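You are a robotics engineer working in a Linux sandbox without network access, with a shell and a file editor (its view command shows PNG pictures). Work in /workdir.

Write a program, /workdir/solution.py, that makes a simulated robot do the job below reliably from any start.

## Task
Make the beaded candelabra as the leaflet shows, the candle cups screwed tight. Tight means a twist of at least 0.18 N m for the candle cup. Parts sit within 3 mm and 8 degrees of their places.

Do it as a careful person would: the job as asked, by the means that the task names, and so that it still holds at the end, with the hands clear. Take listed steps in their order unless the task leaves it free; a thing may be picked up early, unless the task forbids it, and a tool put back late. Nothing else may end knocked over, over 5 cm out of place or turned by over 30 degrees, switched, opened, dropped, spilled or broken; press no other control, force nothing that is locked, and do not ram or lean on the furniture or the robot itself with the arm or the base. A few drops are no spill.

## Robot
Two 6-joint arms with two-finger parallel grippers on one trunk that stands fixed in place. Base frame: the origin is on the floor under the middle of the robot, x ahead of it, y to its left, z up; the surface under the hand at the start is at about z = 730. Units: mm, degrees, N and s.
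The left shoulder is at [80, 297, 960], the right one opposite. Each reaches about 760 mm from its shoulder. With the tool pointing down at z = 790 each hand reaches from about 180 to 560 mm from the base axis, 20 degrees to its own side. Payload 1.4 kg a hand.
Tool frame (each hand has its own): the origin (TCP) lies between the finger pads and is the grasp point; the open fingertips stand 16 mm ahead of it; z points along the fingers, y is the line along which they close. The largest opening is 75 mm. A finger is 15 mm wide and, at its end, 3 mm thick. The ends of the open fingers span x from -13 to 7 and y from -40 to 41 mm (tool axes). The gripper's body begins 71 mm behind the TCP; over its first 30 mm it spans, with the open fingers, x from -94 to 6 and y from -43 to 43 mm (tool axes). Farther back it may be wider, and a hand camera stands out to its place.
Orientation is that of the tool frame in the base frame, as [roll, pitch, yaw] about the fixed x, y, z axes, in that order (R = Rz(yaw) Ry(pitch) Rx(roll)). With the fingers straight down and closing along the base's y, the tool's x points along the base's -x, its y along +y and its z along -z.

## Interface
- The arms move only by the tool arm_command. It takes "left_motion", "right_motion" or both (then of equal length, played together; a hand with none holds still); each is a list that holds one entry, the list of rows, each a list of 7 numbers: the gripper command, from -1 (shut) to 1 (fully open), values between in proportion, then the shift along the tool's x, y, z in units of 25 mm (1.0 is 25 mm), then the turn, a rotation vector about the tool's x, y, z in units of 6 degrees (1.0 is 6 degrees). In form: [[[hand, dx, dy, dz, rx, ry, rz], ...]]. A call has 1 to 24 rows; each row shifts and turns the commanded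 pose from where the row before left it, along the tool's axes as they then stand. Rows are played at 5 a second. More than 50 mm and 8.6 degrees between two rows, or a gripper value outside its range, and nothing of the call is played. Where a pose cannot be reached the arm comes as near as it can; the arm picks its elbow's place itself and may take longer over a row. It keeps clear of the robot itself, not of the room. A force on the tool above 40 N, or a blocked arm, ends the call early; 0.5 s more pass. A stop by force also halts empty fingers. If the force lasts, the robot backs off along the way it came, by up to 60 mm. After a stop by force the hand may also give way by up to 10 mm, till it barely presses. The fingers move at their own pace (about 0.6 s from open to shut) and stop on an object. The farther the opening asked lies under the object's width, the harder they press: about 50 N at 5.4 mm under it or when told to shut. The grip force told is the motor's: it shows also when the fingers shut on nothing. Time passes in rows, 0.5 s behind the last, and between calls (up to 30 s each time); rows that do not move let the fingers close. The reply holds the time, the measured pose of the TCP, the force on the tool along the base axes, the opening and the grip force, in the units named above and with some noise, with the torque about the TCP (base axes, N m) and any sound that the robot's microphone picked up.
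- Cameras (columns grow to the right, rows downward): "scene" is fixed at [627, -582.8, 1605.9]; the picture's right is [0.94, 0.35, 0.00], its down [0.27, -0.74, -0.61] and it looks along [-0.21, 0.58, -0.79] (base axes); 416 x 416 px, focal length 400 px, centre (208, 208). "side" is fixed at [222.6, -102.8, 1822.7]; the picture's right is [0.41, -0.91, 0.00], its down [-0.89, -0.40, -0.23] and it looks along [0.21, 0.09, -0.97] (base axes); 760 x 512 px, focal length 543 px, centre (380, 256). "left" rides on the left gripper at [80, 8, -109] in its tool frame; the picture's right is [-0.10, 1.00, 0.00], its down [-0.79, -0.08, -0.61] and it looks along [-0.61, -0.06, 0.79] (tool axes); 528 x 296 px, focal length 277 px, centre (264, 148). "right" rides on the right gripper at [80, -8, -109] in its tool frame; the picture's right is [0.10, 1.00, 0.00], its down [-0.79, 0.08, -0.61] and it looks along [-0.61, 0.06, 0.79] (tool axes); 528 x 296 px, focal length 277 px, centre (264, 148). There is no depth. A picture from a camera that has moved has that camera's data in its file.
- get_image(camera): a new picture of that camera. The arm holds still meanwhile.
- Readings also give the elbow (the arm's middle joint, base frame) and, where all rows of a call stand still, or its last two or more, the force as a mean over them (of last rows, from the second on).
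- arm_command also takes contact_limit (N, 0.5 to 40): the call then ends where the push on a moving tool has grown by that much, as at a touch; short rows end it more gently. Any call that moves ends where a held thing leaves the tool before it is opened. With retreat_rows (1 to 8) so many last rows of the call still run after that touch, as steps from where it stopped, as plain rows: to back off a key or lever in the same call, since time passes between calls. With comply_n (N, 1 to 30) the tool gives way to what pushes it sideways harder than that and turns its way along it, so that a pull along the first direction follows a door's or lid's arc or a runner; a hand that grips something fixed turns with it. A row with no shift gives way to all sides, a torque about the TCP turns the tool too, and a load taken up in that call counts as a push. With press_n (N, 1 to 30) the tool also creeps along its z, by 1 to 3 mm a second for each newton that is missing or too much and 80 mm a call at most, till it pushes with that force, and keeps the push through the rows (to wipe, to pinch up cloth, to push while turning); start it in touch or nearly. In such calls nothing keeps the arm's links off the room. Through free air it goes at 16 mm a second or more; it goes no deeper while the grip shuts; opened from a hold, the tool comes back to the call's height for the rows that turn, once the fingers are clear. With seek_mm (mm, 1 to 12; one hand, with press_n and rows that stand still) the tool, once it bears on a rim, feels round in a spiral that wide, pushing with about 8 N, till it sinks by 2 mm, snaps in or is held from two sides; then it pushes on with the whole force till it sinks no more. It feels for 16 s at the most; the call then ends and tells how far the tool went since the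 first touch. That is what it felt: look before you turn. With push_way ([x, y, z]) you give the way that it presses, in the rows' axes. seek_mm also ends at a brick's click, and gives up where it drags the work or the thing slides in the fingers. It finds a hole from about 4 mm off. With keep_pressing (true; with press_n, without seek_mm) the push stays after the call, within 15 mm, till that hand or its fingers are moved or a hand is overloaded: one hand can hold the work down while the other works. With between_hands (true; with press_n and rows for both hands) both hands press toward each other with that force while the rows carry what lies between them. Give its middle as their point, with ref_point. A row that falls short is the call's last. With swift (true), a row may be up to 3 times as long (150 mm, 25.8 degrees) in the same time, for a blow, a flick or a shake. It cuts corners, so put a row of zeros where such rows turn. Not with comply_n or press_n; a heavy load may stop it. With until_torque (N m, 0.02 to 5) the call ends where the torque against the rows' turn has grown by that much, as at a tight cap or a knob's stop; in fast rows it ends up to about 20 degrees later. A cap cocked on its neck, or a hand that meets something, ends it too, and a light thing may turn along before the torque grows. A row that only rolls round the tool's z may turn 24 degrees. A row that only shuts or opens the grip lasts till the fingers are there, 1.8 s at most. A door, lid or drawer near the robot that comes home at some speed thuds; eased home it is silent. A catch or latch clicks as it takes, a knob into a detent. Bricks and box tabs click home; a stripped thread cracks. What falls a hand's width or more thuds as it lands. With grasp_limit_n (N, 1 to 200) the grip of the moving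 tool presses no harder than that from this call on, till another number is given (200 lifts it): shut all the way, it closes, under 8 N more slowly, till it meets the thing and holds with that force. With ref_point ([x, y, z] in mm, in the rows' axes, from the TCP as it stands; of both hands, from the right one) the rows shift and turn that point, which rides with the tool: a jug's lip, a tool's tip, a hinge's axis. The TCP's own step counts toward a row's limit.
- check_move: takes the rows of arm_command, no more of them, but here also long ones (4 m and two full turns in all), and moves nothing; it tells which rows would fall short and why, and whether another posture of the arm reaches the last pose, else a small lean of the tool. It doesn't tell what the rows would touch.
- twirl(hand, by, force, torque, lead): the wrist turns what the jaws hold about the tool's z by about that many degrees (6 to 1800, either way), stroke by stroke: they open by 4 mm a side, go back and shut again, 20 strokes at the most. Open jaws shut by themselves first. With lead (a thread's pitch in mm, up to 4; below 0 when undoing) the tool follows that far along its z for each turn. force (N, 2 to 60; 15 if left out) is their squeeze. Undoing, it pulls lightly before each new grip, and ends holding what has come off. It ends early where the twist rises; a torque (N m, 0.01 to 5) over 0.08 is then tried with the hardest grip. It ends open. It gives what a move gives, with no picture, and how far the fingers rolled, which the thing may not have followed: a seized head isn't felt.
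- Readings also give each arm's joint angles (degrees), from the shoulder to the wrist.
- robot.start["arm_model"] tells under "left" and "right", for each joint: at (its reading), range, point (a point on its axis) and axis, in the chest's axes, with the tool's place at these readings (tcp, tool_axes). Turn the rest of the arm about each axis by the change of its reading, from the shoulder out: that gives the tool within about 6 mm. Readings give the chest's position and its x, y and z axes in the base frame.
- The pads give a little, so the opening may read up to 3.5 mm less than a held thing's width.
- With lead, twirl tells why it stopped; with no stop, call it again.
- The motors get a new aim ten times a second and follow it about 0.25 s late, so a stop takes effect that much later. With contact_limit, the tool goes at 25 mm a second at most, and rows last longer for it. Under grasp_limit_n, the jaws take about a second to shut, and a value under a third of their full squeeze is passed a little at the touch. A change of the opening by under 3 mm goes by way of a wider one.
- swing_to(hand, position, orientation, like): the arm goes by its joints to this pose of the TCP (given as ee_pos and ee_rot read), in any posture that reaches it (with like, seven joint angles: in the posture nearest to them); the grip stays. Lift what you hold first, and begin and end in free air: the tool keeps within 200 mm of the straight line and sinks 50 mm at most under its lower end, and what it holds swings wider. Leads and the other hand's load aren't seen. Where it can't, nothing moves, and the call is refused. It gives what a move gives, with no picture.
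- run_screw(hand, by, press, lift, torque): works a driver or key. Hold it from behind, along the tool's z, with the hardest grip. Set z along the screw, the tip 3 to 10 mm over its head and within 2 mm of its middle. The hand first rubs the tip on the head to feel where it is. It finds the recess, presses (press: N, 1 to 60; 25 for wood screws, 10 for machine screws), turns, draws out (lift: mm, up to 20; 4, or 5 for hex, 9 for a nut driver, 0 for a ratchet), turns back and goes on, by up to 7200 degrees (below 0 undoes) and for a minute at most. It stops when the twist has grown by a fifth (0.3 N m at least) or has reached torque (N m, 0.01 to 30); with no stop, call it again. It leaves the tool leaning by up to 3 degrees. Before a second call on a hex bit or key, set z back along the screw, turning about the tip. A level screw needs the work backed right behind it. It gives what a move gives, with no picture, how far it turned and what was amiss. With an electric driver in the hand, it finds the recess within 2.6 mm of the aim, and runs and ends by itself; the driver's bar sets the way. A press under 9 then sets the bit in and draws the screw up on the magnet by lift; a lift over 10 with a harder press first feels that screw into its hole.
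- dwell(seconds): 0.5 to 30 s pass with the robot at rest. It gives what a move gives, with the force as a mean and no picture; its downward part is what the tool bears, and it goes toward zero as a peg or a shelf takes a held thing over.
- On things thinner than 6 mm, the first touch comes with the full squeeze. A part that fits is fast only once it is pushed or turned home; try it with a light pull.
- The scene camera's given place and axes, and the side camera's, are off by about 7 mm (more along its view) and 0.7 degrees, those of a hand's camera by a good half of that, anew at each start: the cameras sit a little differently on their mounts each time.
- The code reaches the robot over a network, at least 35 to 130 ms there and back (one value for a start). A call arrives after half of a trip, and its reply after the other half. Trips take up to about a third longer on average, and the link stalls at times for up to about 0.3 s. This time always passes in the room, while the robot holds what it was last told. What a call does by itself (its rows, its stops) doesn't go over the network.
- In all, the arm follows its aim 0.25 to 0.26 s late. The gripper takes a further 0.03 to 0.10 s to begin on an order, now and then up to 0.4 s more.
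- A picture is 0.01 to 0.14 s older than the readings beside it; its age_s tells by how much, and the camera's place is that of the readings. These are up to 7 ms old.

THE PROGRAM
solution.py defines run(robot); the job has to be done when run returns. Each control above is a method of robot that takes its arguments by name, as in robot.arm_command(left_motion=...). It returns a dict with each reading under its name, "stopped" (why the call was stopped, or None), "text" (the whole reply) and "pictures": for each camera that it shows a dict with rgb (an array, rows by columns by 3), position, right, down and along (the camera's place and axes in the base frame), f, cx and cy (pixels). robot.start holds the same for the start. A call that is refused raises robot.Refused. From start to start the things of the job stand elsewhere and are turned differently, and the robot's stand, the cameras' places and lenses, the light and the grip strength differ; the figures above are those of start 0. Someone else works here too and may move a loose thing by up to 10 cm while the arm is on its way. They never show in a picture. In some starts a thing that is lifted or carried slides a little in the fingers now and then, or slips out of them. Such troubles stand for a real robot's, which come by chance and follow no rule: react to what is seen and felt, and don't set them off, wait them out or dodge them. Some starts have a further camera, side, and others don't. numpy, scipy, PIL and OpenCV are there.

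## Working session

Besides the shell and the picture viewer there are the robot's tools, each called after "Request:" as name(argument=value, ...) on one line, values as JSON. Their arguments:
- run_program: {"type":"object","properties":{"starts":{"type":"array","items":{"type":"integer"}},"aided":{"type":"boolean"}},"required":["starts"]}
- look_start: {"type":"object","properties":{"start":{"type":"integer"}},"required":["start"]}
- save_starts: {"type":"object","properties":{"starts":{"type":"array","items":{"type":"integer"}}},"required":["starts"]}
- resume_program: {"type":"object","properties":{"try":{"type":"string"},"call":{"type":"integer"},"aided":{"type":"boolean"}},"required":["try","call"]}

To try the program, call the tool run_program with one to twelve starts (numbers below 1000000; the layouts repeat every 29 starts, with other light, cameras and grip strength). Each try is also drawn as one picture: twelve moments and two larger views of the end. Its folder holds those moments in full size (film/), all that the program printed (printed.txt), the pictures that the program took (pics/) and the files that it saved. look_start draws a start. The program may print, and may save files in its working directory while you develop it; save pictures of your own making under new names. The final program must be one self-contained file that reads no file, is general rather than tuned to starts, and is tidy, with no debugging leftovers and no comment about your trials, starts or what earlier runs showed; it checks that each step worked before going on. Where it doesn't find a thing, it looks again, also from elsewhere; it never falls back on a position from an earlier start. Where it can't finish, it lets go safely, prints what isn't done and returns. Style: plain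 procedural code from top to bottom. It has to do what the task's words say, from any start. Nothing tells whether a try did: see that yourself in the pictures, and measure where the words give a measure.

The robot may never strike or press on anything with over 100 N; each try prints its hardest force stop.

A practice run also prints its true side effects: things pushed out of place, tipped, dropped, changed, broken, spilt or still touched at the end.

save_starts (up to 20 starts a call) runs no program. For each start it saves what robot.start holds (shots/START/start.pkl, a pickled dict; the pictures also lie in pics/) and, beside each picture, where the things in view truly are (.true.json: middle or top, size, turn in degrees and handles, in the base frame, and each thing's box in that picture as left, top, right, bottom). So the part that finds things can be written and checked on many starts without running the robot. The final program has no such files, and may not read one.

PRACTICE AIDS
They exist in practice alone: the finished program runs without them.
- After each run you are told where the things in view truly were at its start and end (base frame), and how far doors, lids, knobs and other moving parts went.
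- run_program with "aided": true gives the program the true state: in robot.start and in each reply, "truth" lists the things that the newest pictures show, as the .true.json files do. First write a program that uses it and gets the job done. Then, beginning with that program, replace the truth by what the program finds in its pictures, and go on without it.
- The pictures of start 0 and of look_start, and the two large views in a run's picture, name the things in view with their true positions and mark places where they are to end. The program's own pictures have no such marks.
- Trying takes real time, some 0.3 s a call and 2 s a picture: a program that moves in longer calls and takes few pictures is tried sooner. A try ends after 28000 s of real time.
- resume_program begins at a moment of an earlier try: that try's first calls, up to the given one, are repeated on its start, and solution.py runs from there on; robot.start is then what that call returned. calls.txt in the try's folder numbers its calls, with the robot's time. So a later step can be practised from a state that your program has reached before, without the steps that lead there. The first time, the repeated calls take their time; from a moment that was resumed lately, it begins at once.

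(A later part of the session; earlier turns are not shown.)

```bash
cd /workdir; cat dev/vis.py
```

```text
# ---------------------------------------------------------------- shapes

HOLE_RADIUS = 3.7


def ball(radius, height):
    return [(np.sqrt(radius ** 2 - z ** 2), z) for z in np.linspace(-height / 2, height / 2, 9)]


def shape(colour, *solids, marks=None, hold=0):
    """A thing of revolution: convex solids of (radius, height) rings, the circles seen on its face,
    and the height at which the fingers take it."""
    rings = np.array([ring for solid in solids for ring in solid], float)
    return SimpleNamespace(colour=colour, solids=solids, rings=rings, radius=rings[:, 0].max(), half=rings[-1, 1],
                           marks=[(HOLE_RADIUS, rings[-1, 1])] if marks is None else marks, hold=hold)


SHAPES = {
    "blue": shape("blue", ball(13.3, 21)),
    "green": shape("green", ball(16.3, 26)),
    "red": shape("red", [(7.5, -10), (13.7, -4.3), (13.7, 4.3), (7.5, 10)]),
    "orange": shape("orange", [(6.9, -12), (10.1, -9.4), (10.1, 9.4), (6.9, 12)], hold=3),
    "white": shape("white", [(10.8, -6), (12.4, -4.7), (12.4, 4.7), (10.8, 6)], hold=1),
    "dish": shape("brass", [(19, -5), (21.8, -4), (21.8, 4), (19, 5)], hold=1.5,
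                  marks=[(20.5, 5), (HOLE_RADIUS, -2.5)]),
    "cup": shape("brass", [(7.2, -18), (7.2, -2)], [(13, -3), (13, 18)], marks=[(11.3, 18)], hold=6),
    "collar": shape("brass", [(13.5, -1.5), (13.5, 1.5)], marks=[]),
}
ROUND = ("blue", "green", "red")
CIRCLE = np.array([[np.cos(a), np.sin(a), 0] for a in np.linspace(0, 2 * np.pi, 48, endpoint=False)])
# One finger and its slide in the tool frame; y counts outward from the pad.
FINGER = np.array([[6, 0, 15], [6, 2, 15], [-5, 0, 15], [6, 7, -10], [6, 24, -56], [6, 24, -70], [6, 0, -70],
                   [-42, 0, -34], [-60, 0, -38], [-60, 24, -70]], float)
SLIDE = np.array(list(itertools.product((7, -70), (-36, 24), (-64, -85))), float)
FOCAL, PRINCIPAL = 277.0, np.array([263.5, 147.5])


def frame_of(axis):
    """A rotation that takes the vertical to this axis."""
    across = CROSS[2] @ axis
    size = np.linalg.norm(across)
    return turn((across / size if size > 1e-9 else np.array([1.0, 0, 0])) * np.degrees(np.arctan2(size, axis[2])))


def lean_of(kind, axis):
    """Degrees by which a part is off upright; a bead's two ends are alike."""
    return np.degrees(np.arccos(np.clip(axis[2] if SHAPES[kind].colour == "brass" else abs(axis[2]), -1, 1)))


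def rest_height(kind, axis):
    """Height of a part's middle over its lowest point."""
    return (SHAPES[kind].rings @ [np.hypot(axis[0], axis[1]), -axis[2]]).max()


def project(camera, points):
    local = (points - camera[0]) @ camera[1]
    return local[..., :2] / np.maximum(local[..., 2:], 1) * FOCAL + PRINCIPAL


def on_level(camera, pixel, height):
    way = np.append((pixel - PRINCIPAL) / FOCAL, 1) @ camera[1].T
    return camera[0] + way * (height - camera[0][2]) / min(way[2], -0.05)


def along_polygon(corners, count):
    """Evenly spaced points on an open polygon, and its direction at them."""
    length = np.append(0, np.cumsum(np.linalg.norm(np.diff(corners, axis=0), axis=1)))
    at = np.linspace(0, length[-1], 2 * count + 1)
    points = np.stack([np.interp(at, length, column) for column in corners.T], -1)
    return points[1::2], points[2::2] - points[:-1:2]


def inside_hull(hull, pixels, margin):
    sides = np.roll(hull, -1, 0) - hull
    outward = sides[:, ::-1] * [1, -1] / (np.linalg.norm(sides, axis=1, keepdims=True) + 1e-9)
    return (pixels @ outward.T - (hull * outward).sum(1) < -margin).all(1)


def hulls_of(camera, solids, centre, axis=UP):
    """The points of each solid that bound it in the camera's picture."""
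    ring = CIRCLE @ frame_of(axis).T
    clouds = [np.concatenate([centre + r * ring + z * axis for r, z in solid]) for solid in solids]
    return [cloud[cv2.convexHull(project(camera, cloud).astype(np.float32), returnPoints=False)[:, 0]]
            for cloud in clouds]


def silhouette(camera, hulls, covers=()):
    """Points and directions of the outer edge of these hulls, as far as no cover hides it."""
    flat = [project(camera, hull) for hull in [*hulls, *covers]]
    pieces = []
    for index, hull in enumerate(hulls):
        points, ways = along_polygon(np.vstack([hull, hull[:1]]), 48)
        pixels, shown = project(camera, points), np.ones(len(points), bool)
        for other in flat[:index] + flat[index + 1:]:
            shown &= ~inside_hull(other, pixels, -0.7)
        pieces.append((points[shown], ways[shown]))
    return [np.concatenate(column) for column in zip(*pieces)]


def outline(camera, kind, centre, axis=UP):
    """Points and directions of a part's silhouette, then the same for the marks on its face."""
    form = SHAPES[kind]
    if form.colour != "brass" and axis @ (camera[0] - centre) < 0:
        axis = -axis
    ring = CIRCLE @ frame_of(axis).T
    marks = [(np.zeros((0, 3)), np.zeros((0, 3)))]
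    for r, z in form.marks:
        sight = camera[0] - centre - z * axis
        if sight @ axis / np.linalg.norm(sight) > (0.15 if z > 0 else 0.45):
            marks.append(along_polygon(centre + z * axis + r * np.vstack([ring, ring[:1]]), 16))
    return (silhouette(camera, hulls_of(camera, form.solids, centre, axis)),
            [np.concatenate(column) for column in zip(*marks)])


# ---------------------------------------------------------------- pictures

def hand_camera(arm):
    """The hand's camera in its tool frame."""
    return arm.mount[0] + arm.errors[20:23], arm.mount[1] @ turn(arm.errors[23:26])


def finger_points(points, opening, side):
    return (points + [0, opening / 2, 0]) * [1, side, 1]


def blot(view, pixels):
    """Leave the convex patch around these pixels out of all matching."""
    cv2.fillConvexPoly(view.free, cv2.convexHull(np.round(pixels).astype(np.int32)), 0)


def settle_view(view):
    """Bring a view's camera and the mask of the gripper up to the arm's newest calibration."""
    arm = view.arm
    view.camera = camera_pose(arm, view.q, arm.errors)
    view.tool = true_pose(arm, view.q, arm.errors)
    view.free = np.ones(view.rgb.shape[:2], np.float32)
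    for side, solid in itertools.product((1, -1), (FINGER, SLIDE)):
        blot(view, project(hand_camera(arm), finger_points(solid, view.opening, side)))
    view.free = cv2.erode(view.free, np.ones((3, 3)))


def slopes_of(image):
    """Products of a picture's colour gradients, from which the slope in any direction follows."""
    contrast = (image - 0.5 * image.mean(2, keepdims=True)) / np.median(image[:110])
    dx, dy = (cv2.Scharr(contrast, cv2.CV_32F, *order) / 32 for order in ((1, 0), (0, 1)))
    return np.dstack([(dx * dx).sum(2), (dx * dy).sum(2), (dy * dy).sum(2)])


def make_view(arm, picture, opening):
    """A hand camera's picture, with its colours reckoned against the grey of the fingers."""
    place, axes = given_camera(picture)
    R = axes @ arm.mount[1].T
    view = SimpleNamespace(arm=arm, q=inverse(arm, place - R @ arm.mount[0], R), rgb=picture["rgb"], opening=opening)
    settle_view(view)
    smooth = cv2.GaussianBlur(view.rgb.astype(np.float32), (0, 0), 0.7)
    log = np.log(smooth + 8)
    tone = np.dstack([log[..., 0] - log[..., 1], log[..., 1] - log[..., 2], log.mean(2)])
    grey = tone[cv2.dilate(view.free, np.ones((11, 11))) == 0]
    view.tone = tone - np.median(grey[grey[:, 2] < np.percentile(grey[:, 2], 75)], 0)
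    view.slopes = slopes_of(smooth)
    return view


def take_view(arm):
    picture = arm.robot.get_image(camera=arm.name)["pictures"][arm.name]
    return make_view(arm, picture, width(arm))


def likeness(tone, colour):
    """From 0 to 1, how well tones (log red/green, log green/blue, log brightness) fit a colour."""
    a, b, light = np.moveaxis(tone, -1, 0)
    margins = {
        "blue": lambda: [(-a - b - 0.3) / 0.2, (-b - 0.15) / 0.15],
        "green": lambda: [(-a - 0.2) / 0.15, (b - 0.05) / 0.15],
        "red": lambda: [(a - 0.33) / 0.2, (0.3 * a - b) / 0.15],
        "orange": lambda: [(a - 0.28) / 0.12, (b - 0.38) / 0.15, (2.6 * a - 0.05 - b) / 0.2, (b - 0.6 * a) / 0.15],
        "white": lambda: [(0.06 - b) / 0.08, (b + 0.12) / 0.1, (light - 0.6) / 0.3],
        "pale": lambda: [(light - 2 * np.abs(b + 0.1) - 0.7) / 1.6],
        "brass": lambda: [(b - 2.2 * a - 0.1) / 0.2, (a + 0.1) / 0.1, (b - 0.2) / 0.15],
        "slate": lambda: [(0.03 - b) / 0.06, (b + 0.25) / 0.1, (0.9 - light) / 0.2],
    }[colour]()
    return np.clip(0.5 + np.min(margins, 0), 0, 1)


def sample(image, pixels):
    flat = pixels.reshape(len(pixels), -1, 2).astype(np.float32)
    return cv2.remap(image, flat, None, cv2.INTER_LINEAR).reshape(pixels.shape[:-1] + image.shape[2:])


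def drawn(camera, points, ways):
    """Pixels of edge points and the edge's normals there."""
    pixels = project(camera, points)
    along = project(camera, points + 0.01 * ways) - pixels
    return pixels, along[:, ::-1] * [1, -1] / (np.linalg.norm(along, axis=1, keepdims=True) + 1e-12)


def edge_strength(view, pixels, normals):
    """Slope of the picture across and along edges with these normals; pixels is (edge, place, 2)."""
    xx, xy, yy = np.moveaxis(sample(view.slopes, pixels), -1, 0)
    nx, ny = normals[:, :1], normals[:, 1:]
    across = np.maximum(xx * nx * nx + 2 * xy * nx * ny + yy * ny * ny, 0)
    return np.sqrt(across), np.sqrt(np.maximum(xx + yy - across, 0))


def edge_score(view, pixels, normals, seen=1.0):
    across, along = edge_strength(view, pixels, normals)
    weight = seen * np.ones_like(across)
    return (weight * (across - along) / (across + along + 0.02)).sum(0) / (weight.sum(0) + 2)


def shifts_within(reach):
    steps = np.arange(-np.ceil(reach), np.ceil(reach) + 1)
    grid = np.stack(np.meshgrid(steps, steps), -1).reshape(-1, 2)
    return grid[np.linalg.norm(grid, axis=1) <= reach + 0.5]


def shifted(view, centre, shift):
    """The place at the same depth that shows this many pixels away."""
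    depth = (centre - view.camera[0]) @ view.camera[1][:, 2]
    return centre + view.camera[1][:, :2] @ shift * depth / FOCAL


def darkness(view, kind, rims):
    """How much darker than the face round it a bead's hole shows; rims is (point on the hole's rim, place, 2)."""
    middle, (scale, share) = rims.mean(0), (2, 30) if kind == "white" else (1.8, 0)
    face, hole = (sample(view.tone, middle + size * (rims - middle))[..., 2] for size in (scale, 0.3))
    return (np.percentile(face, share, axis=0) - hole.mean(0)) * sample(view.free, rims).min(0)


def hole_axis(view, kind, centre):
    """The axis of a bead at this place that puts its hole on the darkest spot."""
    toward = (view.camera[0] - centre) / np.linalg.norm(view.camera[0] - centre)
    frames = frame_of(toward) @ turn(np.pad(3 * shifts_within(25), ((0, 0), (0, 1))))
    rims = centre + np.einsum("nij,pj->pni", frames, HOLE_RADIUS * CIRCLE[::3] + SHAPES[kind].half * UP)
    return frames[darkness(view, kind, project(view.camera, rims)).argmax(), :, 2]


def match(view, kind, centre, axis=UP, reach=4):
    """Best score of a part within reach mm of a place, and where it has it; None if it can't be seen there."""
    middle, depth = project(view.camera, centre), (centre - view.camera[0]) @ view.camera[1][:, 2]
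    if depth < 60 or (np.abs(middle - PRINCIPAL) > PRINCIPAL).any():
        return None
    edge, marks = outline(view.camera, kind, centre, axis)
    pixels, normals = drawn(view.camera, *edge)
    shifts = shifts_within(reach * FOCAL / depth)
    seen = sample(view.free, pixels[:, None] + shifts)
    if seen.mean() < 0.5:
        return None
    score = edge_score(view, pixels[:, None] + shifts, normals, seen)
    face = score / 2
    if len(marks[0]):
        spots, across = drawn(view.camera, *marks)
        spots = spots[:, None] + shifts
        face = edge_score(view, spots, across, sample(view.free, spots))
    score = 0.75 * score + 0.25 * face
    # White is too like the tray's colour to count for much, so there the dark hole counts the more.
    hole_weight, *weights = (0.3, 0.15, 0.1, -0.15) if kind == "white" else (0.15, 0.3, 0.2, -0.5)
    if SHAPES[kind].colour != "brass" and len(marks[0]):
        score += hole_weight * np.clip(darkness(view, kind, spots) / 0.5, 0, 1)
    size = np.linalg.norm(pixels - middle, axis=1).mean()
    bands = (pixels - 0.2 * size * normals, (pixels + middle) / 2, pixels + (2 + 0.1 * size) * normals)
    for sign, band in zip(weights, bands):
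        spots = band[::2, None] + shifts
        seen = sample(view.free, spots)
        score += sign * (seen * likeness(sample(view.tone, spots), SHAPES[kind].colour)).sum(0) / (seen.sum(0) + 1)
    best = np.argmax(score)
    return score[best], shifted(view, centre, shifts[best])


def edge_offsets(view, pixels, normals, reach):
    """How far along its normal each edge point truly lies, and how much that can be trusted."""
    steps = np.arange(-reach, reach + 0.01, 0.25)
    across, along = edge_strength(view, pixels[:, None] + steps[:, None] * normals[:, None], normals)
    strength = np.maximum(across - 0.7 * along, 0)
    peak = np.argmax(strength * np.exp(-(steps / reach) ** 2), 1)
    top = strength[np.arange(len(peak)), peak]
    weight = np.maximum(strength - 0.6 * top[:, None], 0) * (np.abs(steps - steps[peak][:, None]) < 1.6)
    return (weight * steps).sum(1) / (weight.sum(1) + 1e-9), top / (top + 0.03)


def slides(points, directions=np.eye(3)):
    """How points move for 1 mm along each direction."""
    return directions[:, None] + 0 * points


def spins(points, pivot, axes=np.eye(3)):
    """How points move for 1 degree about each axis."""
    return np.cross(np.radians(axes)[:, None], points - pivot)


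def fit_edges(view, points, ways, motions, spread):
    """Least-squares amounts of some motions that lay edge points on the picture's edges,
    and the information matrix of the picture about those amounts."""
    amounts, prior = np.zeros(len(motions)), np.diag(1 / np.square(spread))
    for reach in (3, 2, 2):
        moved = points + np.tensordot(amounts, motions, 1)
        pixels, normals = drawn(view.camera, moved, ways)
        slope = np.einsum("mpd,pd->pm", project(view.camera, moved + 0.1 * motions) - pixels, normals) / 0.1
        offsets, trust = edge_offsets(view, pixels, normals, reach)
        trust *= sample(view.free, pixels[:, None])[:, 0]
        step = np.zeros(len(motions))
        for scale in (3, 1, 0.6, 0.6):
            weight = trust / (1 + ((offsets - slope @ step) / scale) ** 2)
            information = slope.T * weight @ slope
            step = np.linalg.solve(information + prior, slope.T @ (weight * offsets) - prior @ amounts)
        amounts += step
    return amounts, information


def sighting(view, kind, centre, axis=UP, reach=4):
    """A part as one view shows it near a place: score, middle, and the information about that middle."""
    found = match(view, kind, centre, axis, reach)
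    if found is None:
        return None
    score, centre = found
    points, ways = outline(view.camera, kind, centre, axis)[0]
    step, information = fit_edges(view, points, ways, slides(points), [15, 15, 15])
    return SimpleNamespace(view=view, kind=kind, score=score, centre=centre + step, information=information,
                           pixel=project(view.camera, centre + step))
```

```bash
cd /workdir; cat dev/cal.py
```

```text
# ---------------------------------------------------------------- finding the base and the parts

NEEDED = {"blue": 3, "green": 1, "red": 2, "orange": 3, "white": 3, "dish": 3, "cup": 3}
TABLE, TRAY_TOP, RIM_TOP, BASE_TOP, COLLAR_TOP = 730.0, 739.0, 744.0, 757.0, 760.0
TRAY, BASE = np.array([136.0, 300]), np.array([37.0, 114])
ROD_SPACING, ROD_RADIUS = 78.0, 3.0
ROD_TIP = {-1: 831.5, 0: 897.5, 1: 831.5}
GRID = np.stack(np.meshgrid(np.arange(220, 850, 3.0), np.arange(-580, 580, 3.0), [0], indexing="ij"), -1)[:, :, 0]


def on_base(base, points):
    """Points of the candelabra's own frame (heights as they are) in the robot's; base is x, y and yaw."""
    return np.asarray(points) @ about(2, base[2]).T + [base[0], base[1], 0]


def off_base(base, points):
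    return (points - [base[0], base[1], 0]) @ about(2, base[2])


def rod_point(base, rod, height):
    return on_base(base, [0, rod * ROD_SPACING, height])


def ground(job, places):
    """Height of what lies under places, and the distance to the nearest step in it."""
    tray = (np.abs(off_base(job.tray, places)[..., :2]) - TRAY).max(-1)
    slab = (np.abs(off_base(job.base, places)[..., :2]) - BASE).max(-1)
    return np.where(slab < 0, BASE_TOP, np.where(tray < 0, TRAY_TOP, TABLE)), np.minimum(abs(tray), abs(slab))


def from_above(views, colour, height):
    """The table as these views show it from above: a grid at this height, and the likeness to a colour on it."""
    grid = GRID + np.multiply.outer(height, UP)
    total, weight = np.zeros(grid.shape[:2], np.float32), np.full(grid.shape[:2], 1e-3, np.float32)
    for view in views:
        pixels = project(view.camera, grid)
        distance = np.linalg.norm(grid - view.camera[0], axis=-1)
        seen = sample(view.free, pixels) * np.minimum(250 / distance, 1.3) ** 4 * (distance < 520)
        total += seen * sample(likeness(view.tone, colour), pixels)
        weight += seen
    return grid, total / weight


def ring_mean(image, inner, outer):
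    """Mean of a grid's values from inner to outer mm round each of its places."""
    radius = 3 * np.hypot(*np.mgrid[-7:8, -7:8])
    ring = (radius >= inner) & (radius < outer)
    return cv2.filter2D(image, -1, ring / ring.sum())


def guesses(views, kind, floor):
    """Places of a kind of part, the likeliest first: a blob of its colour, or for a white bead a pale ring."""
    form = SHAPES[kind]
    if kind == "white":
        grid, pale = from_above(views, "pale", floor + 2 * form.half)
        blob = ring_mean(pale, 5, 10) - np.maximum(pale, ring_mean(pale, 13, 19))
        grid, least = grid - form.half * UP, 0.003
    else:
        grid, colour = from_above(views, form.colour, floor + form.half)
        blob = cv2.GaussianBlur(colour, (0, 0), form.radius / 5) - cv2.GaussianBlur(colour, (0, 0), form.radius / 2)
        least = 0.06
    peaks = (blob == cv2.dilate(blob, np.ones((9, 9)))) & (blob > least)
    return grid[peaks][np.argsort(-blob[peaks])]


def fuse(sightings, guess, spread):
    """The place that several sightings and a guess agree on."""
    total = np.diag(1 / np.square(spread))
    pull = total @ guess
    for s in sightings:
        weight = np.linalg.inv(4 * np.linalg.inv(s.information + 1e-4 * np.eye(3)) + 0.5 * np.eye(3))
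        total, pull = total + weight, pull + weight @ s.centre
    return np.linalg.solve(total, pull)


def examine(views, kind, guess, axis=UP, reach=12, slack=6):
    """A part of this kind as the views show it within reach mm of a guess whose height is good to slack mm."""
    centre = guess
    for radius in (reach, 3):
        seen = [sighting(view, kind, centre, axis, radius)
                for view in views if np.linalg.norm(centre - view.camera[0]) < 520]
        seen = sorted((s for s in seen if s), key=lambda s: -s.score)
        if not seen:
            return None
        good = [s for s in seen if s.score > 0.7 * seen[0].score] or seen[:1]
        centre = fuse(good, guess, [50, 50, slack])
    score = np.mean([s.score for s in seen[:len(seen) // 2 + 1]])
    return SimpleNamespace(kind=kind, centre=centre, axis=axis, sightings=good, score=score, slack=5, rod=None,
                           failures=0)


def identify(job, views, kind, guess, reach=12):
    """A part resting near a guess: upright if it clearly looks so, else in the lie that fits best."""
    floor, step = ground(job, guess)
    at_step = step < SHAPES[kind].radius + 5

    def resting(place, axis, radius):
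        middle = np.append(place[:2], floor + rest_height(kind, axis))
        return examine(views, kind, middle, axis, radius, 4 if at_step else 0.5)

    def best_of(place, axes):
        parts = [resting(place, axis, 6) for axis in axes]
        return max((part for part in parts if part), key=lambda part: part.score, default=upright)

    upright = resting(guess, UP, reach)
    if upright is None or upright.score < 0.25:
        return None
    brass = SHAPES[kind].colour == "brass"
    leans = [20] * bool(at_step) + [45, 68] * (kind in ROUND)
    axes = [turn(lean * way) @ UP for lean in leans for way in CIRCLE[::4]]
    axes += list(CIRCLE[:48 if brass else 24:2]) + [-UP] * brass
    views = [s.view for s in upright.sightings[:3]]
    if kind in ROUND:
        axes += [hole_axis(s.view, kind, s.centre) for s in upright.sightings[:3]]
    best = best_of(upright.centre, axes)
    for step in (8, 4) * (kind in ROUND):
        best = best_of(best.centre, turn(step * np.vstack([np.zeros(3), np.eye(3), -np.eye(3)])) @ best.axis)
    return best if best.score > best_of(upright.centre, [UP]).score + 0.05 and lean_of(kind, best.axis) > 13 else upright


def find_base(views):
    """Place and yaw of the slate base, or None."""
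    grid, slate = from_above(views, "slate", BASE_TOP)
    brass = cv2.GaussianBlur(from_above(views, "brass", COLLAR_TOP)[1], (0, 0), 2)
    pad = np.mgrid[-48:49, -48:49].transpose(1, 2, 0) * 3.0
    best = (0, None)
    for yaw in range(-48, 49, 3):
        local = pad @ about(2, yaw)[:2, :2]
        rods = sum(np.linalg.norm(local - [0, rod * ROD_SPACING], axis=-1) < 7 for rod in ROD_TIP)
        slab = (np.abs(local) < BASE).all(-1)
        score = cv2.filter2D(slate, -1, slab / slab.sum()) + cv2.filter2D(brass, -1, rods / rods.sum())
        if score.max() > best[0]:
            best = (score.max(), np.append(grid.reshape(-1, 3)[score.argmax(), :2], yaw))
    return best[1] if best[0] > 0.5 else None


def find_leaflet(views, base):
    """Front, right and left end of the leaflet's foot in the candelabra's frame; if unseen, all behind the tray."""
    grid, white = from_above(views, "white", TABLE + 3)
    local = off_base(base, grid)
    paper = (white > 0.55) & (local[..., 0] > TRAY[0]) & (np.abs(local[..., 1]) < TRAY[1] + 100)
    paper = cv2.morphologyEx(paper.astype(np.uint8), cv2.MORPH_OPEN, np.ones((3, 3)))
    count, labels, stats, _ = cv2.connectedComponentsWithStats(paper)
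    if count < 2 or stats[1:, cv2.CC_STAT_AREA].max() < 300:
        return np.array([TRAY[0] + 20, -TRAY[1] / 2, TRAY[1] / 2])
    sheet = local[labels == 1 + stats[1:, cv2.CC_STAT_AREA].argmax()]
    foot = sheet[sheet[:, 0] < sheet[:, 0].min() + 45]
    return np.array([foot[:, 0].min(), foot[:, 1].min(), foot[:, 1].max()])


def vacant(job, place):
    """Whether a further part could lie here: off the leaflet, the rods and the known parts."""
    x, y, _ = off_base(job.tray, place)
    front, right, left = job.leaflet
    taken = [part.centre for part in job.parts] + [rod_point(job.base, rod, 0) for rod in ROD_TIP]
    return not (x > front and right < y < left) and all(np.hypot(*(place - other)[:2]) > 19 for other in taken)


def letdowns(job, place):
    """How often the hand has come here for a part in vain."""
    return sum(np.linalg.norm(place - other) < 12 for other in job.letdowns)


def find_parts(job, views, wanted, any_lie=False):
    """Add to the job's loose parts up to the wanted numbers of each kind, the surest first."""
    floor, found = ground(job, GRID)[0], []
    for kind, count in wanted.items():
        places = [guess for guess in guesses(views, kind, floor)[:60] if vacant(job, guess)]
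        for guess in places[:count + {"white": 16, "dish": 9, "cup": 9}.get(kind, 3)]:
            part = identify(job, views, kind, guess) if any_lie else examine(views, kind, guess)
            if part:
                part.score -= 0.15 * letdowns(job, part.centre) + 0.1 * (len(part.sightings) == 1)
                found += [part] * bool(part.score > 0.5)
    wanted = dict(wanted)
    for part in sorted(found, key=lambda part: -part.score):
        if wanted[part.kind] and vacant(job, part.centre):
            job.parts.append(part)
            wanted[part.kind] -= 1


# ---------------------------------------------------------------- calibration

FINGERTIP = np.array([6.0, 1, 15])
FINGER_RIM = np.array([[6, 12.5, -28], [6, 7, -10], [6, 2, 15], [6, 0, 15], [-5, 0, 15], [-25, 0, -13]], float)


def find_fingertips(arm, views):
    """Pixels of the two open fingertips, which stand still while all behind them blurs."""
    still = np.mean([view.rgb for view in views], 0).astype(np.float32)
    view = SimpleNamespace(camera=hand_camera(arm), slopes=slopes_of(cv2.GaussianBlur(still, (0, 0), 0.7)),
                           free=np.ones(still.shape[:2], np.float32))
    tips = []
    for side in (1, -1):
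        points, ways = along_polygon(finger_points(FINGER_RIM, 75, side), 60)
        pixels, normals = drawn(view.camera, points, ways)
        tip = finger_points(FINGERTIP, 75, side)
        shifts = shifts_within(28)
        move = shifted(view, tip, shifts[np.argmax(edge_score(view, pixels[:, None] + shifts, normals))]) - tip
        across = view.camera[1].T[:2]
        step = fit_edges(view, points + move, ways, slides(points, across), [3, 3])[0]
        tips.append(project(view.camera, tip + move + step @ across))
    return np.array(tips)


def adjust(arms, marks, base=None):
    """Fit both arms' errors, the marks' places and the base to all sightings of the marks."""
    seen = [(index, s) for index, mark in enumerate(marks) for s in mark.sightings]
    loose = np.array([mark.rod is None for mark in marks], bool)
    start = np.array([mark.centre for mark in marks]).reshape(-1, 3)
    slack = np.array([[100, 100, mark.slack] for mark in marks]).reshape(-1, 3)[loose]
    fixed = np.array([[0, mark.rod * ROD_SPACING, mark.centre[2]] for mark in marks if mark.rod is not None])
    tips = np.array([finger_points(FINGERTIP, 75, side) for side in (1, -1)])
    own = [[(index, s) for index, s in seen if s.view.arm is arm] for arm in arms]
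    data = [(np.array([index for index, _ in rows], int), np.array([s.view.q for _, s in rows]).reshape(-1, 6),
             np.array([s.pixel for _, s in rows]).reshape(-1, 2)) for rows in own]
    count = len(SPREAD) * len(arms)

    def unpack(x):
        places = start.copy()
        places[loose] += x[count + 3:].reshape(-1, 3)
        if len(fixed):
            places[~loose] = on_base(base + x[count:count + 3], fixed)
        return x[:count].reshape(len(arms), -1) * SPREAD + USUAL, places

    def misfit(x):
        errors, places = unpack(x)
        pixels = []
        for arm, error, (index, q, pixel) in zip(arms, errors, data):
            mount = (arm.mount[0] + error[20:23], arm.mount[1] @ turn(error[23:26]))
            pixels.append(2 * (project(mount, tips) - arm.tips))
            if len(index):
                p, R = camera_pose(arm, q, error)
                local = np.einsum("ni,nij->nj", places[index] - p, R)
                pixels.append(local[:, :2] / local[:, 2:] * FOCAL + PRINCIPAL - pixel)
        pixels = np.concatenate(pixels).ravel()
        return np.concatenate([pixels / (1 + pixels ** 2 / 2) ** 0.3, x[:count], x[count:count + 3] / 100,
                               (x[count + 3:].reshape(-1, 3) / slack).ravel()])

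    first = np.concatenate([(arm.errors - USUAL) / SPREAD for arm in arms] + [np.zeros(3 + 3 * loose.sum())])
    x = least_squares(misfit, first, ftol=1e-4, max_nfev=25).x
    errors, places = unpack(x)
    for arm, error in zip(arms, errors):
        arm.errors = error
    for mark, place in zip(marks, places):
        mark.centre = place
    return None if base is None else base + x[count:count + 3]


def align_wrist(arm, sightings):
    """Search for the wrist's zeros at which this arm's views agree best on where the beads lie."""
    q = np.array([s.view.q for s in sightings])
    ways = np.array([np.append((s.pixel - PRINCIPAL) / FOCAL, 1) for s in sightings])
    heights = np.array([735 + SHAPES[s.kind].half for s in sightings])
    pairs = np.array([[a.kind == b.kind and a.view is not b.view for a in sightings] for b in sightings])

    def agreement(errors):
        p, R = camera_pose(arm, q, errors)
        way = np.einsum("nij,nj->ni", R, ways)
        places = p + way * ((heights - p[:, 2]) / way[:, 2])[:, None]
        return (pairs / (1 + ((places[:, None] - places) ** 2).sum(-1) / 64)).sum()

    grid = itertools.product(range(-10, 11, 2), range(-6, 7, 2), range(-8, 9, 2))
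    arm.errors = max((np.r_[arm.errors[:3], zeros, arm.errors[6:]] for zeros in grid), key=agreement)


def gather(sightings, gap):
    """Group sightings of one kind that point to the same place."""
    marks = []
    for s in sorted(sightings, key=lambda s: -s.information.trace()):
        place = on_level(s.view.camera, s.pixel, 735 + SHAPES[s.kind].half)
        near = [m for m in marks if m.kind == s.kind and np.linalg.norm(m.centre - place) < gap]
        if not near:
            marks.append(SimpleNamespace(kind=s.kind, centre=place, sightings=[s], slack=5, rod=None))
        elif all(other.view is not s.view for other in near[0].sightings):
            near[0].sightings.append(s)
    return [mark for mark in marks if len(mark.sightings) > 1]


def calibrate(job, views):
    """Learn both arms' errors from their views of the table, and where everything is. False if the base isn't seen."""
    def refit(marks, base=None):
        base = adjust(job.arms, marks, base)
        for view in views:
            settle_view(view)
        return base

    for arm in job.arms:
        arm.tips = find_fingertips(arm, [view for view in views if view.arm is arm])
    refit([])
    beads = [sighting(view, kind, guess, reach=7) for view in views for kind in ("blue", "green", "red", "orange")
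             for guess in guesses([view], kind, 735)[:4]]
    beads = [s for s in beads if s and s.score > 0.6]
    for arm in job.arms:
        own = [s for s in beads if s.view.arm is arm]
        if own:
            align_wrist(arm, own)
    for view in views:
        settle_view(view)
    for gap in (25, 15):
        refit(gather(beads, gap))
    base = find_base(views)
    collars = [] if base is None else [examine(views, "collar", rod_point(base, rod, COLLAR_TOP - 1.5)) for rod in ROD_TIP]
    if not collars or not all(collar and collar.score > 0.4 for collar in collars):
        return False
    for rod, collar in zip(ROD_TIP, collars):
        collar.rod, collar.centre[2] = rod, COLLAR_TOP - 1.5
    job.base, job.tray, job.leaflet, job.parts = base, base, find_leaflet(views, base), []
    find_parts(job, views, NEEDED)
    sure = [part for part in job.parts if part.score > 0.7]
    for part in sure:
        height, step = ground(job, part.centre)
        if step > SHAPES[part.kind].radius + 5:
            part.centre[2], part.slack = height + SHAPES[part.kind].half, 0.5
    job.base = job.tray = refit(sure + collars, base)
    return True
```

```bash
cd /workdir; cat dev/plan.py
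```

```text
# ---------------------------------------------------------------- keeping clear

def hand_spheres(opening, load=0):
    """The gripper, its camera, the wrist and a load of this radius as spheres in the tool frame."""
    spheres = [(87, 7, -119, 14), (87, -7, -119, 14), (1.5, 0, 10, load)] + [(x, 0, -122, 10) for x in (15, 38, 60)]
    spheres += [(x, y, z, 16) for x in (-79, -55, -32, -8) for y in (-28, 0, 28) for z in (-80, -95)]
    spheres += [(-44, 0, z, 42) for z in (-125, -160, -200, -240)]
    for z in (13, 8, 2, -5, -13, -22, -32, -44, -57):
        r = max(np.interp(z, [-56, -10, 15], [12, 3.5, 1]), 2)
        front = np.interp(z, [-38, -34, 15], [-60, -42, -5])
        for x in np.linspace(front + r, 6 - r, int((6 - front) / (2.2 * r)) + 1):
            spheres += [(x, side * (opening / 2 + r), z, r) for side in (1, -1)]
    spheres = np.array(spheres, float)
    return spheres[spheres[:, 3] > 0]


def stack_top(job, rod):
    return COLLAR_TOP + sum(2 * SHAPES[kind].half for kind in job.stacks[rod])


def obstacles(job, but=None):
    """All that stands on the table but one part or one rod's stack, as upright rounded boxes:
    x, y, yaw, half length, half width, rounding and top."""
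    def box(frame, x, y, *size):
        return *on_base(frame, [x, y, 0])[:2], frame[2], *size

    front, right, left = job.leaflet
    boxes = [box(job.tray, 0, 0, *TRAY, 0, TRAY_TOP), box(job.base, 0, 0, *BASE, 0, BASE_TOP)]
    for side in (1, -1):
        boxes.append(box(job.tray, side * (TRAY[0] - 2), 0, 2, TRAY[1], 0, RIM_TOP))
        boxes.append(box(job.tray, 0, side * (TRAY[1] - 2), TRAY[0], 2, 0, RIM_TOP))
    for back, top in ((0, 750), (12, 800), (25, 860), (40, 920), (55, 1040)):
        boxes.append(box(job.tray, front + back + 100, (left + right) / 2, 100, (left - right) / 2, 0, top))
    for rod, stack in job.stacks.items():
        boxes.append(box(job.base, 0, rod * ROD_SPACING, 0, 0, ROD_RADIUS, ROD_TIP[rod]))
        if rod != but and stack:
            radius = max(SHAPES[kind].radius for kind in stack)
            boxes.append(box(job.base, 0, rod * ROD_SPACING, 0, 0, radius, stack_top(job, rod)))
    for part in job.parts:
        if part is not but:
            form = SHAPES[part.kind]
            radius = form.radius if abs(part.axis[2]) > 0.9 else np.hypot(form.radius, form.half)
            boxes.append((*part.centre[:2], 0, 0, 0, radius, part.centre[2] + rest_height(part.kind, -part.axis)))
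    return np.array(boxes, float)


def clearance(poses, spheres, boxes):
    """For each pose of the tool, the least gap between its spheres and the boxes or the bounds of the work space."""
    p, R = (np.array(column) for column in zip(*poses))
    x, y, z = np.moveaxis(p[:, None] + spheres[:, :3] @ np.swapaxes(R, 1, 2), -1, 0)
    gaps = np.where(z < 930, np.minimum(x - 140, 570 - np.abs(y)), 100)
    for bx, by, yaw, length, breadth, rounding, top in boxes:
        c, s = np.cos(np.radians(yaw)), np.sin(np.radians(yaw))
        beside = np.hypot(np.maximum(np.abs(c * (x - bx) + s * (y - by)) - length, 0),
                          np.maximum(np.abs(c * (y - by) - s * (x - bx)) - breadth, 0))
        gaps = np.minimum(gaps, np.hypot(np.maximum(beside - rounding, 0), np.maximum(z - top, 0)))
    return (gaps - spheres[:, 3]).min(-1)


def bearing(arm, place):
    return np.degrees(np.arctan2(place[1] - arm.shoulder[1], place[0] - arm.shoulder[0]))


def raised(arm, q):
    """Joint readings for the same attitude above everything, drawn back as far as the reach demands."""
    p, R = true_pose(arm, q, arm.errors)
    inward = about(2, bearing(arm, p))[:, 0]
    ways = (joints_for(arm, np.append(p[:2], max(p[2], height)) - back * inward, R)
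            for height in (965, 900, 850) for back in range(0, 160, 25))
    return next((way for way in ways if way is not None), q)


def travel(job, arm, q, load=0):
    """Swing to joint readings by the first route that keeps clear, else by the clearest."""
    start, spheres, boxes = inverse(arm, *arm.aim), hand_spheres(width(arm), load), obstacles(job)
    first, last = raised(arm, start), raised(arm, q)
    routes = []
    for stops in ([q], [(start + first) / 2, q], [(q + last) / 2, q], [first, q], [last, q], [first, last, q]):
        path = np.concatenate([np.linspace(a, b, 25) for a, b in zip([start] + stops, stops)])
        p, R = true_pose(arm, path, arm.errors)
        gaps = np.minimum(clearance(zip(p, R), spheres, boxes), p[:, 2] - TABLE - 15)
        gone = np.append(0, np.cumsum(np.linalg.norm(np.diff(p, axis=0), axis=1)))
        wanted = np.minimum(30, np.minimum(gaps[0] - 4 + 0.15 * gone, gaps[-1] - 4 + 0.15 * (gone[-1] - gone)))
        routes.append((min((gaps - wanted).min(), 0), stops))
        if routes[-1][0] == 0:
            break
    for stop in max(routes, key=lambda route: route[0])[1]:
        halt = swing(arm, stop)
        if halt:
            return halt
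    return None


# ---------------------------------------------------------------- choosing how to take and bring a part

# The leaflet's steps, as parts and their rods.
STEPS = [("blue", 1), ("blue", -1), ("green", 0), ("white", 1), ("white", -1), ("white", 0),
         ("orange", 1), ("orange", -1), ("red", 0), ("orange", 0), ("red", 0), ("blue", 0),
         ("dish", 1), ("dish", -1), ("dish", 0), ("cup", 1), ("cup", -1), ("cup", 0)]
ROD_NAMES = {1: "left", 0: "middle", -1: "right"}
CUP_SEAT = 7.5
STEADY_ELBOW = 40
# Places that both hands reach well.
SPOTS = np.array([[x, y, 0.0] for x in range(310, 480, 20) for y in range(-200, 201, 25)])
TILTS = (20, 26, 32, 38, 43, 47, 50, 53, 56)
BACK_TILTS = (-40, -33)
HEADING_STEPS = (0, 12, -12, 24, -24, 36, -36, 50, -50, 65, -65, 80, -80)


def jaw_gap(kind):
    return 2 * SHAPES[kind].radius + 15


def grip_offset(kind, axis, tilt, lift=0):
    """Where a part's middle lies from the TCP, in the axes of a tool of heading 0 that keeps its fingertips and
    camera off the floor, and lift mm more; None if the pads can't reach down to it so."""
    c, s = np.cos(np.radians(tilt)), np.sin(np.radians(tilt))
    hold = SHAPES[kind].hold * axis
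    tips = 15.5 * c + 6.5 * abs(s)
    height = max(tips + 1.5, 87 * s - 119 * c + 16) + lift - rest_height(kind, axis) - hold[2]
    if height - tips > 2:
        return None
    depth = np.clip((height - 1.5 * s) / c, 7, 12.5)
    lower_edge = np.clip(max(height - 1.5 * s - depth * c, 0) / s, -3, 3)
    offset = attitude(0, tilt) @ [1.5 + lower_edge, 0, depth]
    offset[2] = min(offset[2], -height)
    return offset - hold


def grasp_pose(part, heading, tilt, lift):
    offset = grip_offset(part.kind, part.axis @ about(2, heading), tilt, lift)
    return None if offset is None else (part.centre - about(2, heading) @ offset, attitude(heading, tilt))


def hover_pose(p, R):
    return p + 40 * UP - 15 * ahead_of(R), R


def effort(job, pose, tilt, swerve, gap):
    """A cost for a way of holding the tool: steep or flat, turned aside, close to other things, or tried in vain."""
    failed = sum(np.linalg.norm(pose[0] - p) < 20 and np.abs(pose[1] - R).max() < 0.15 for p, R in job.failed_poses)
    return abs(tilt - 35) / 12 + (swerve / 40) ** 2 + max(12 - gap, 0) ** 2 / 25 + 30 * (gap < 0.5) + 2 * failed


def reachable(arm, poses, elbow=0):
    """Whether the arm can take all these poses, with its elbow bent at least so far."""
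    return all(q is not None and q[2] > elbow for q in (joints_for(arm, p, R, margin=1) for p, R in poses))


def grasps(job, arm, part, tilt, headings, lifts):
    """Ways of this arm to take a part at a tilt, the cheapest first."""
    boxes = obstacles(job, but=part)
    boxes = boxes[boxes[:, -1] > ground(job, part.centre)[0] + 1]
    radial = bearing(arm, part.centre)
    ways = [SimpleNamespace(arm=arm, part=part, heading=heading, tilt=tilt, lift=lift,
                            pose=grasp_pose(part, heading, tilt, lift))
            for heading in headings for lift in lifts]
    ways = [way for way in ways if way.pose and within_limits(inverse(arm, *way.pose), -3)]
    if not ways:
        return
    spheres = hand_spheres(jaw_gap(part.kind))
    gaps = np.minimum(clearance([way.pose for way in ways], spheres, boxes),
                      clearance([hover_pose(*way.pose) for way in ways], spheres, boxes))
    for way, gap in zip(ways, gaps):
        strain = max(tilt - 47, 0) ** 2 / 15 + max(STEADY_ELBOW - inverse(arm, *way.pose)[2], 0) / 4
        way.cost = effort(job, way.pose, tilt, (way.heading - radial + 180) % 360 - 180, gap) + strain + way.lift / 2
    for way in sorted(ways, key=lambda way: way.cost):
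        if way.cost < 30 and reachable(arm, [way.pose, hover_pose(*way.pose)]):
            yield way


def seat_height(job, kind, rod):
    """Height of a part's middle once it is in its place."""
    return ROD_TIP[rod] + CUP_SEAT if kind == "cup" else stack_top(job, rod) + SHAPES[kind].half


def rod_pose(job, rod, height, heading, tilt, offset):
    return rod_point(job.base, rod, height) - about(2, heading) @ offset, attitude(heading, tilt)


def threading(job, arm, kind, rod, tilt):
    """The cheapest way of this arm to bring a part held at this tilt down a rod, or None."""
    offset, radial = grip_offset(kind, UP, tilt), bearing(arm, rod_point(job.base, rod, 0))
    if offset is None:
        return None
    top = ROD_TIP[rod] + SHAPES[kind].half
    heights = (top + 14, top, max(top - 25, seat_height(job, kind, rod)))
    spheres, boxes, ways = hand_spheres(jaw_gap(kind)), obstacles(job, but=rod), []
    for swerve in HEADING_STEPS[:9]:
        poses = [rod_pose(job, rod, height, radial + swerve, tilt, offset) for height in heights]
        if kind == "cup":
            poses.append(rod_pose(job, rod, heights[-1], radial + swerve - 40, tilt, offset))
        if within_limits(inverse(arm, *poses[0]), -3):
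            cost = effort(job, poses[0], tilt, swerve, clearance(poses, spheres, boxes).min() + 2)
            ways.append(SimpleNamespace(heading=radial + swerve, poses=poses, cost=cost))
    ways = sorted((way for way in ways if way.cost < 30), key=lambda way: way.cost)
    return next((way for way in ways if reachable(arm, way.poses, STEADY_ELBOW)), None)


def awkwardness(kind, axis):
    """A cost for letting a part go with this axis: it comes to stand, lies, stands on its head, or tumbles."""
    lean = lean_of(kind, axis)
    if lean < (10 if kind == "cup" else 20):
        return lean / 8
    if abs(lean - 90) < 10:
        return 15 + abs(lean - 90) / 8
    return 30 if lean > 170 else 60


def plan_direct(job, kind, rod):
    """The cheapest way to take a standing part of this kind straight to the rod, or None."""
    plans = []
    for arm, tilt in itertools.product(job.arms, TILTS):
        onto = threading(job, arm, kind, rod, tilt)
        for part in job.parts if onto else []:
            if part.kind == kind and lean_of(kind, part.axis) < 10:
                headings = bearing(arm, part.centre) + np.array(HEADING_STEPS)
                way = next(grasps(job, arm, part, tilt, headings, (0, 5) if SHAPES[kind].hold > 2 else (0,)), None)
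                if way:
                    way.onto, way.cost = onto, way.cost + 2 * part.failures
                    plans.append((way.cost + onto.cost + 0.5 * (arm is not job.busy) - rod * part.centre[1] / 100, way))
    return min(plans, key=lambda plan: plan[0], default=(0, None))[1]


def plan_shift(job, parts):
    """The cheapest way to take one of these parts in order to stand it up or bring it nearer, or None."""
    plans = []
    for part, arm in itertools.product(parts, job.arms):
        lying = abs(part.axis[2]) < 0.85
        headings = bearing(arm, part.centre) + np.arange(-84, 85, 6)
        if lying:
            headings = np.degrees(np.arctan2(part.axis[1], part.axis[0])) + np.array([0, 90, 180, 270])
        for tilt in TILTS + BACK_TILTS:
            for way in itertools.islice(grasps(job, arm, part, tilt, headings, (0, 2, 5, 8, 11, 13.5)), 4 if lying else 1):
                held = part.axis @ way.pose[1]
                way.cost += 2 * part.failures + min(awkwardness(part.kind, attitude(0, other) @ held)
                                                    for other in TILTS[:-2] + BACK_TILTS)
                way.onto = None
                plans.append(way)
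    return min(plans, key=lambda way: way.cost, default=None)


def plan_take(job, kind, rod):
    """How to take the next part for a rod: straight there, unless it is much safer to bring it nearer first."""
    direct = plan_direct(job, kind, rod)
    if direct is None:
        return plan_shift(job, [part for part in job.parts if part.kind == kind])
    remote = np.linalg.norm(SPOTS - direct.part.centre * [1, 1, 0], axis=1).min() > 40
    shift = plan_shift(job, [direct.part]) if remote and direct.cost > 4 else None
    return shift if shift and shift.cost + 4 < direct.cost else direct


def rake_poses(arm, part, tilt, roll, short):
    """Poses in which shut fingertips hover over a part, press on its top short of its middle, and have drawn it in."""
    heading = bearing(arm, part.centre)
    R, outward = attitude(heading, tilt) @ about(2, roll), about(2, heading)[:, 0]
    toe = [0.5, 0, 15.5] - np.clip(3 * R[2], -1, 1) * [5.5, 2.5, 0]
    p = part.centre + (rest_height(part.kind, -part.axis) - 6) * UP - short * outward - R @ toe
    return [(p + up * UP - back * outward, R) for up, back in ((30, 12), (12, 0), (0, 0), (0, 20), (0, 40), (40, 45))]


def plan_rake(job, parts):
    """The best way to draw in one of these parts that lies far from both arms, or None."""
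    ways = []
    for part, arm in itertools.product(parts, job.arms):
        distance = np.hypot(*(part.centre - arm.shoulder)[:2])
        if min(np.hypot(*(part.centre - other.shoulder)[:2]) for other in job.arms) < 630 or distance > 780:
            continue
        spheres, boxes = hand_spheres(0), np.vstack([obstacles(job, but=part), [0, 0, 0, 2000, 2000, 0, TABLE]])
        shorts = (6, 13) if part.kind == "dish" else (-4, 0, 4)
        for style in itertools.product(range(46, 75, 4), (0, 50, -50, 90, -90), shorts):
            poses = rake_poses(arm, part, *style)
            gap = clearance(poses, spheres, boxes).min()
            if gap > 1 and reachable(arm, poses):
                strain = max(STEADY_ELBOW - joints_for(arm, *poses[2])[2], 0) / 5
                cost = strain + abs(style[1]) / 60 + style[2] / 4 + distance / 50 - min(gap, 6) / 3
                ways.append(SimpleNamespace(arm=arm, part=part, style=style, cost=cost))
    return min(ways, key=lambda way: way.cost, default=None)


def hemmed_in(job, part):
    """Whether the growing stacks would bar the way to a part before its turn comes."""
    last = max(index for index, (kind, _) in enumerate(STEPS) if kind == part.kind)
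    stacks = {rod: [kind for kind, other in STEPS[:last] if other == rod] for rod in ROD_TIP}
    later = SimpleNamespace(**{**vars(job), "stacks": stacks, "parts": [part]})
    ways = (way for arm in job.arms for tilt in TILTS
            for way in grasps(later, arm, part, tilt, bearing(arm, part.centre) + np.array(HEADING_STEPS), (0, 5)))
    return not any(way.cost < 7 for way in ways)


def plan_put(job, arm, held):
    """The best pose in which to set the held part down within both arms' reach, or None."""
    spots = [spot for spot in SPOTS if ground(job, spot)[1] > 38
             and all(np.hypot(*(spot - part.centre)[:2]) > 60 for part in job.parts)]
    ways = []
    for tilt in sorted({*TILTS[:-2], *BACK_TILTS, min(held.tilt, 53)}):
        cost = awkwardness(held.kind, attitude(0, tilt) @ held.axis)
        for spot, swerve in itertools.product(spots, range(-90, 91, 30)):
            R = attitude(bearing(arm, spot) + swerve, tilt)
            foot = -R @ held.axis
            askew = 1 - (foot[0] if held.kind == "cup" or held.kind == "dish" else abs(foot[0]))
            ways.append((cost + 4 * askew * (abs(foot[2]) < 0.5) + (swerve / 60) ** 2 + abs(spot[1]) / 80
                         + abs(spot[0] - 390) / 150, spot, R))
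    spheres, boxes = hand_spheres(jaw_gap(held.kind)), obstacles(job)
    for _, spot, R in sorted(ways, key=lambda way: way[0]):
        floor = ground(job, spot)[0]
        pose = (spot + (floor + rest_height(held.kind, R @ held.axis)) * UP - R @ held.centre, R)
        poses = [pose, hover_pose(*pose)]
        if reachable(arm, poses) and clearance(poses, spheres, boxes[boxes[:, -1] > floor + 1]).min() > 6:
            return pose
    return None
```

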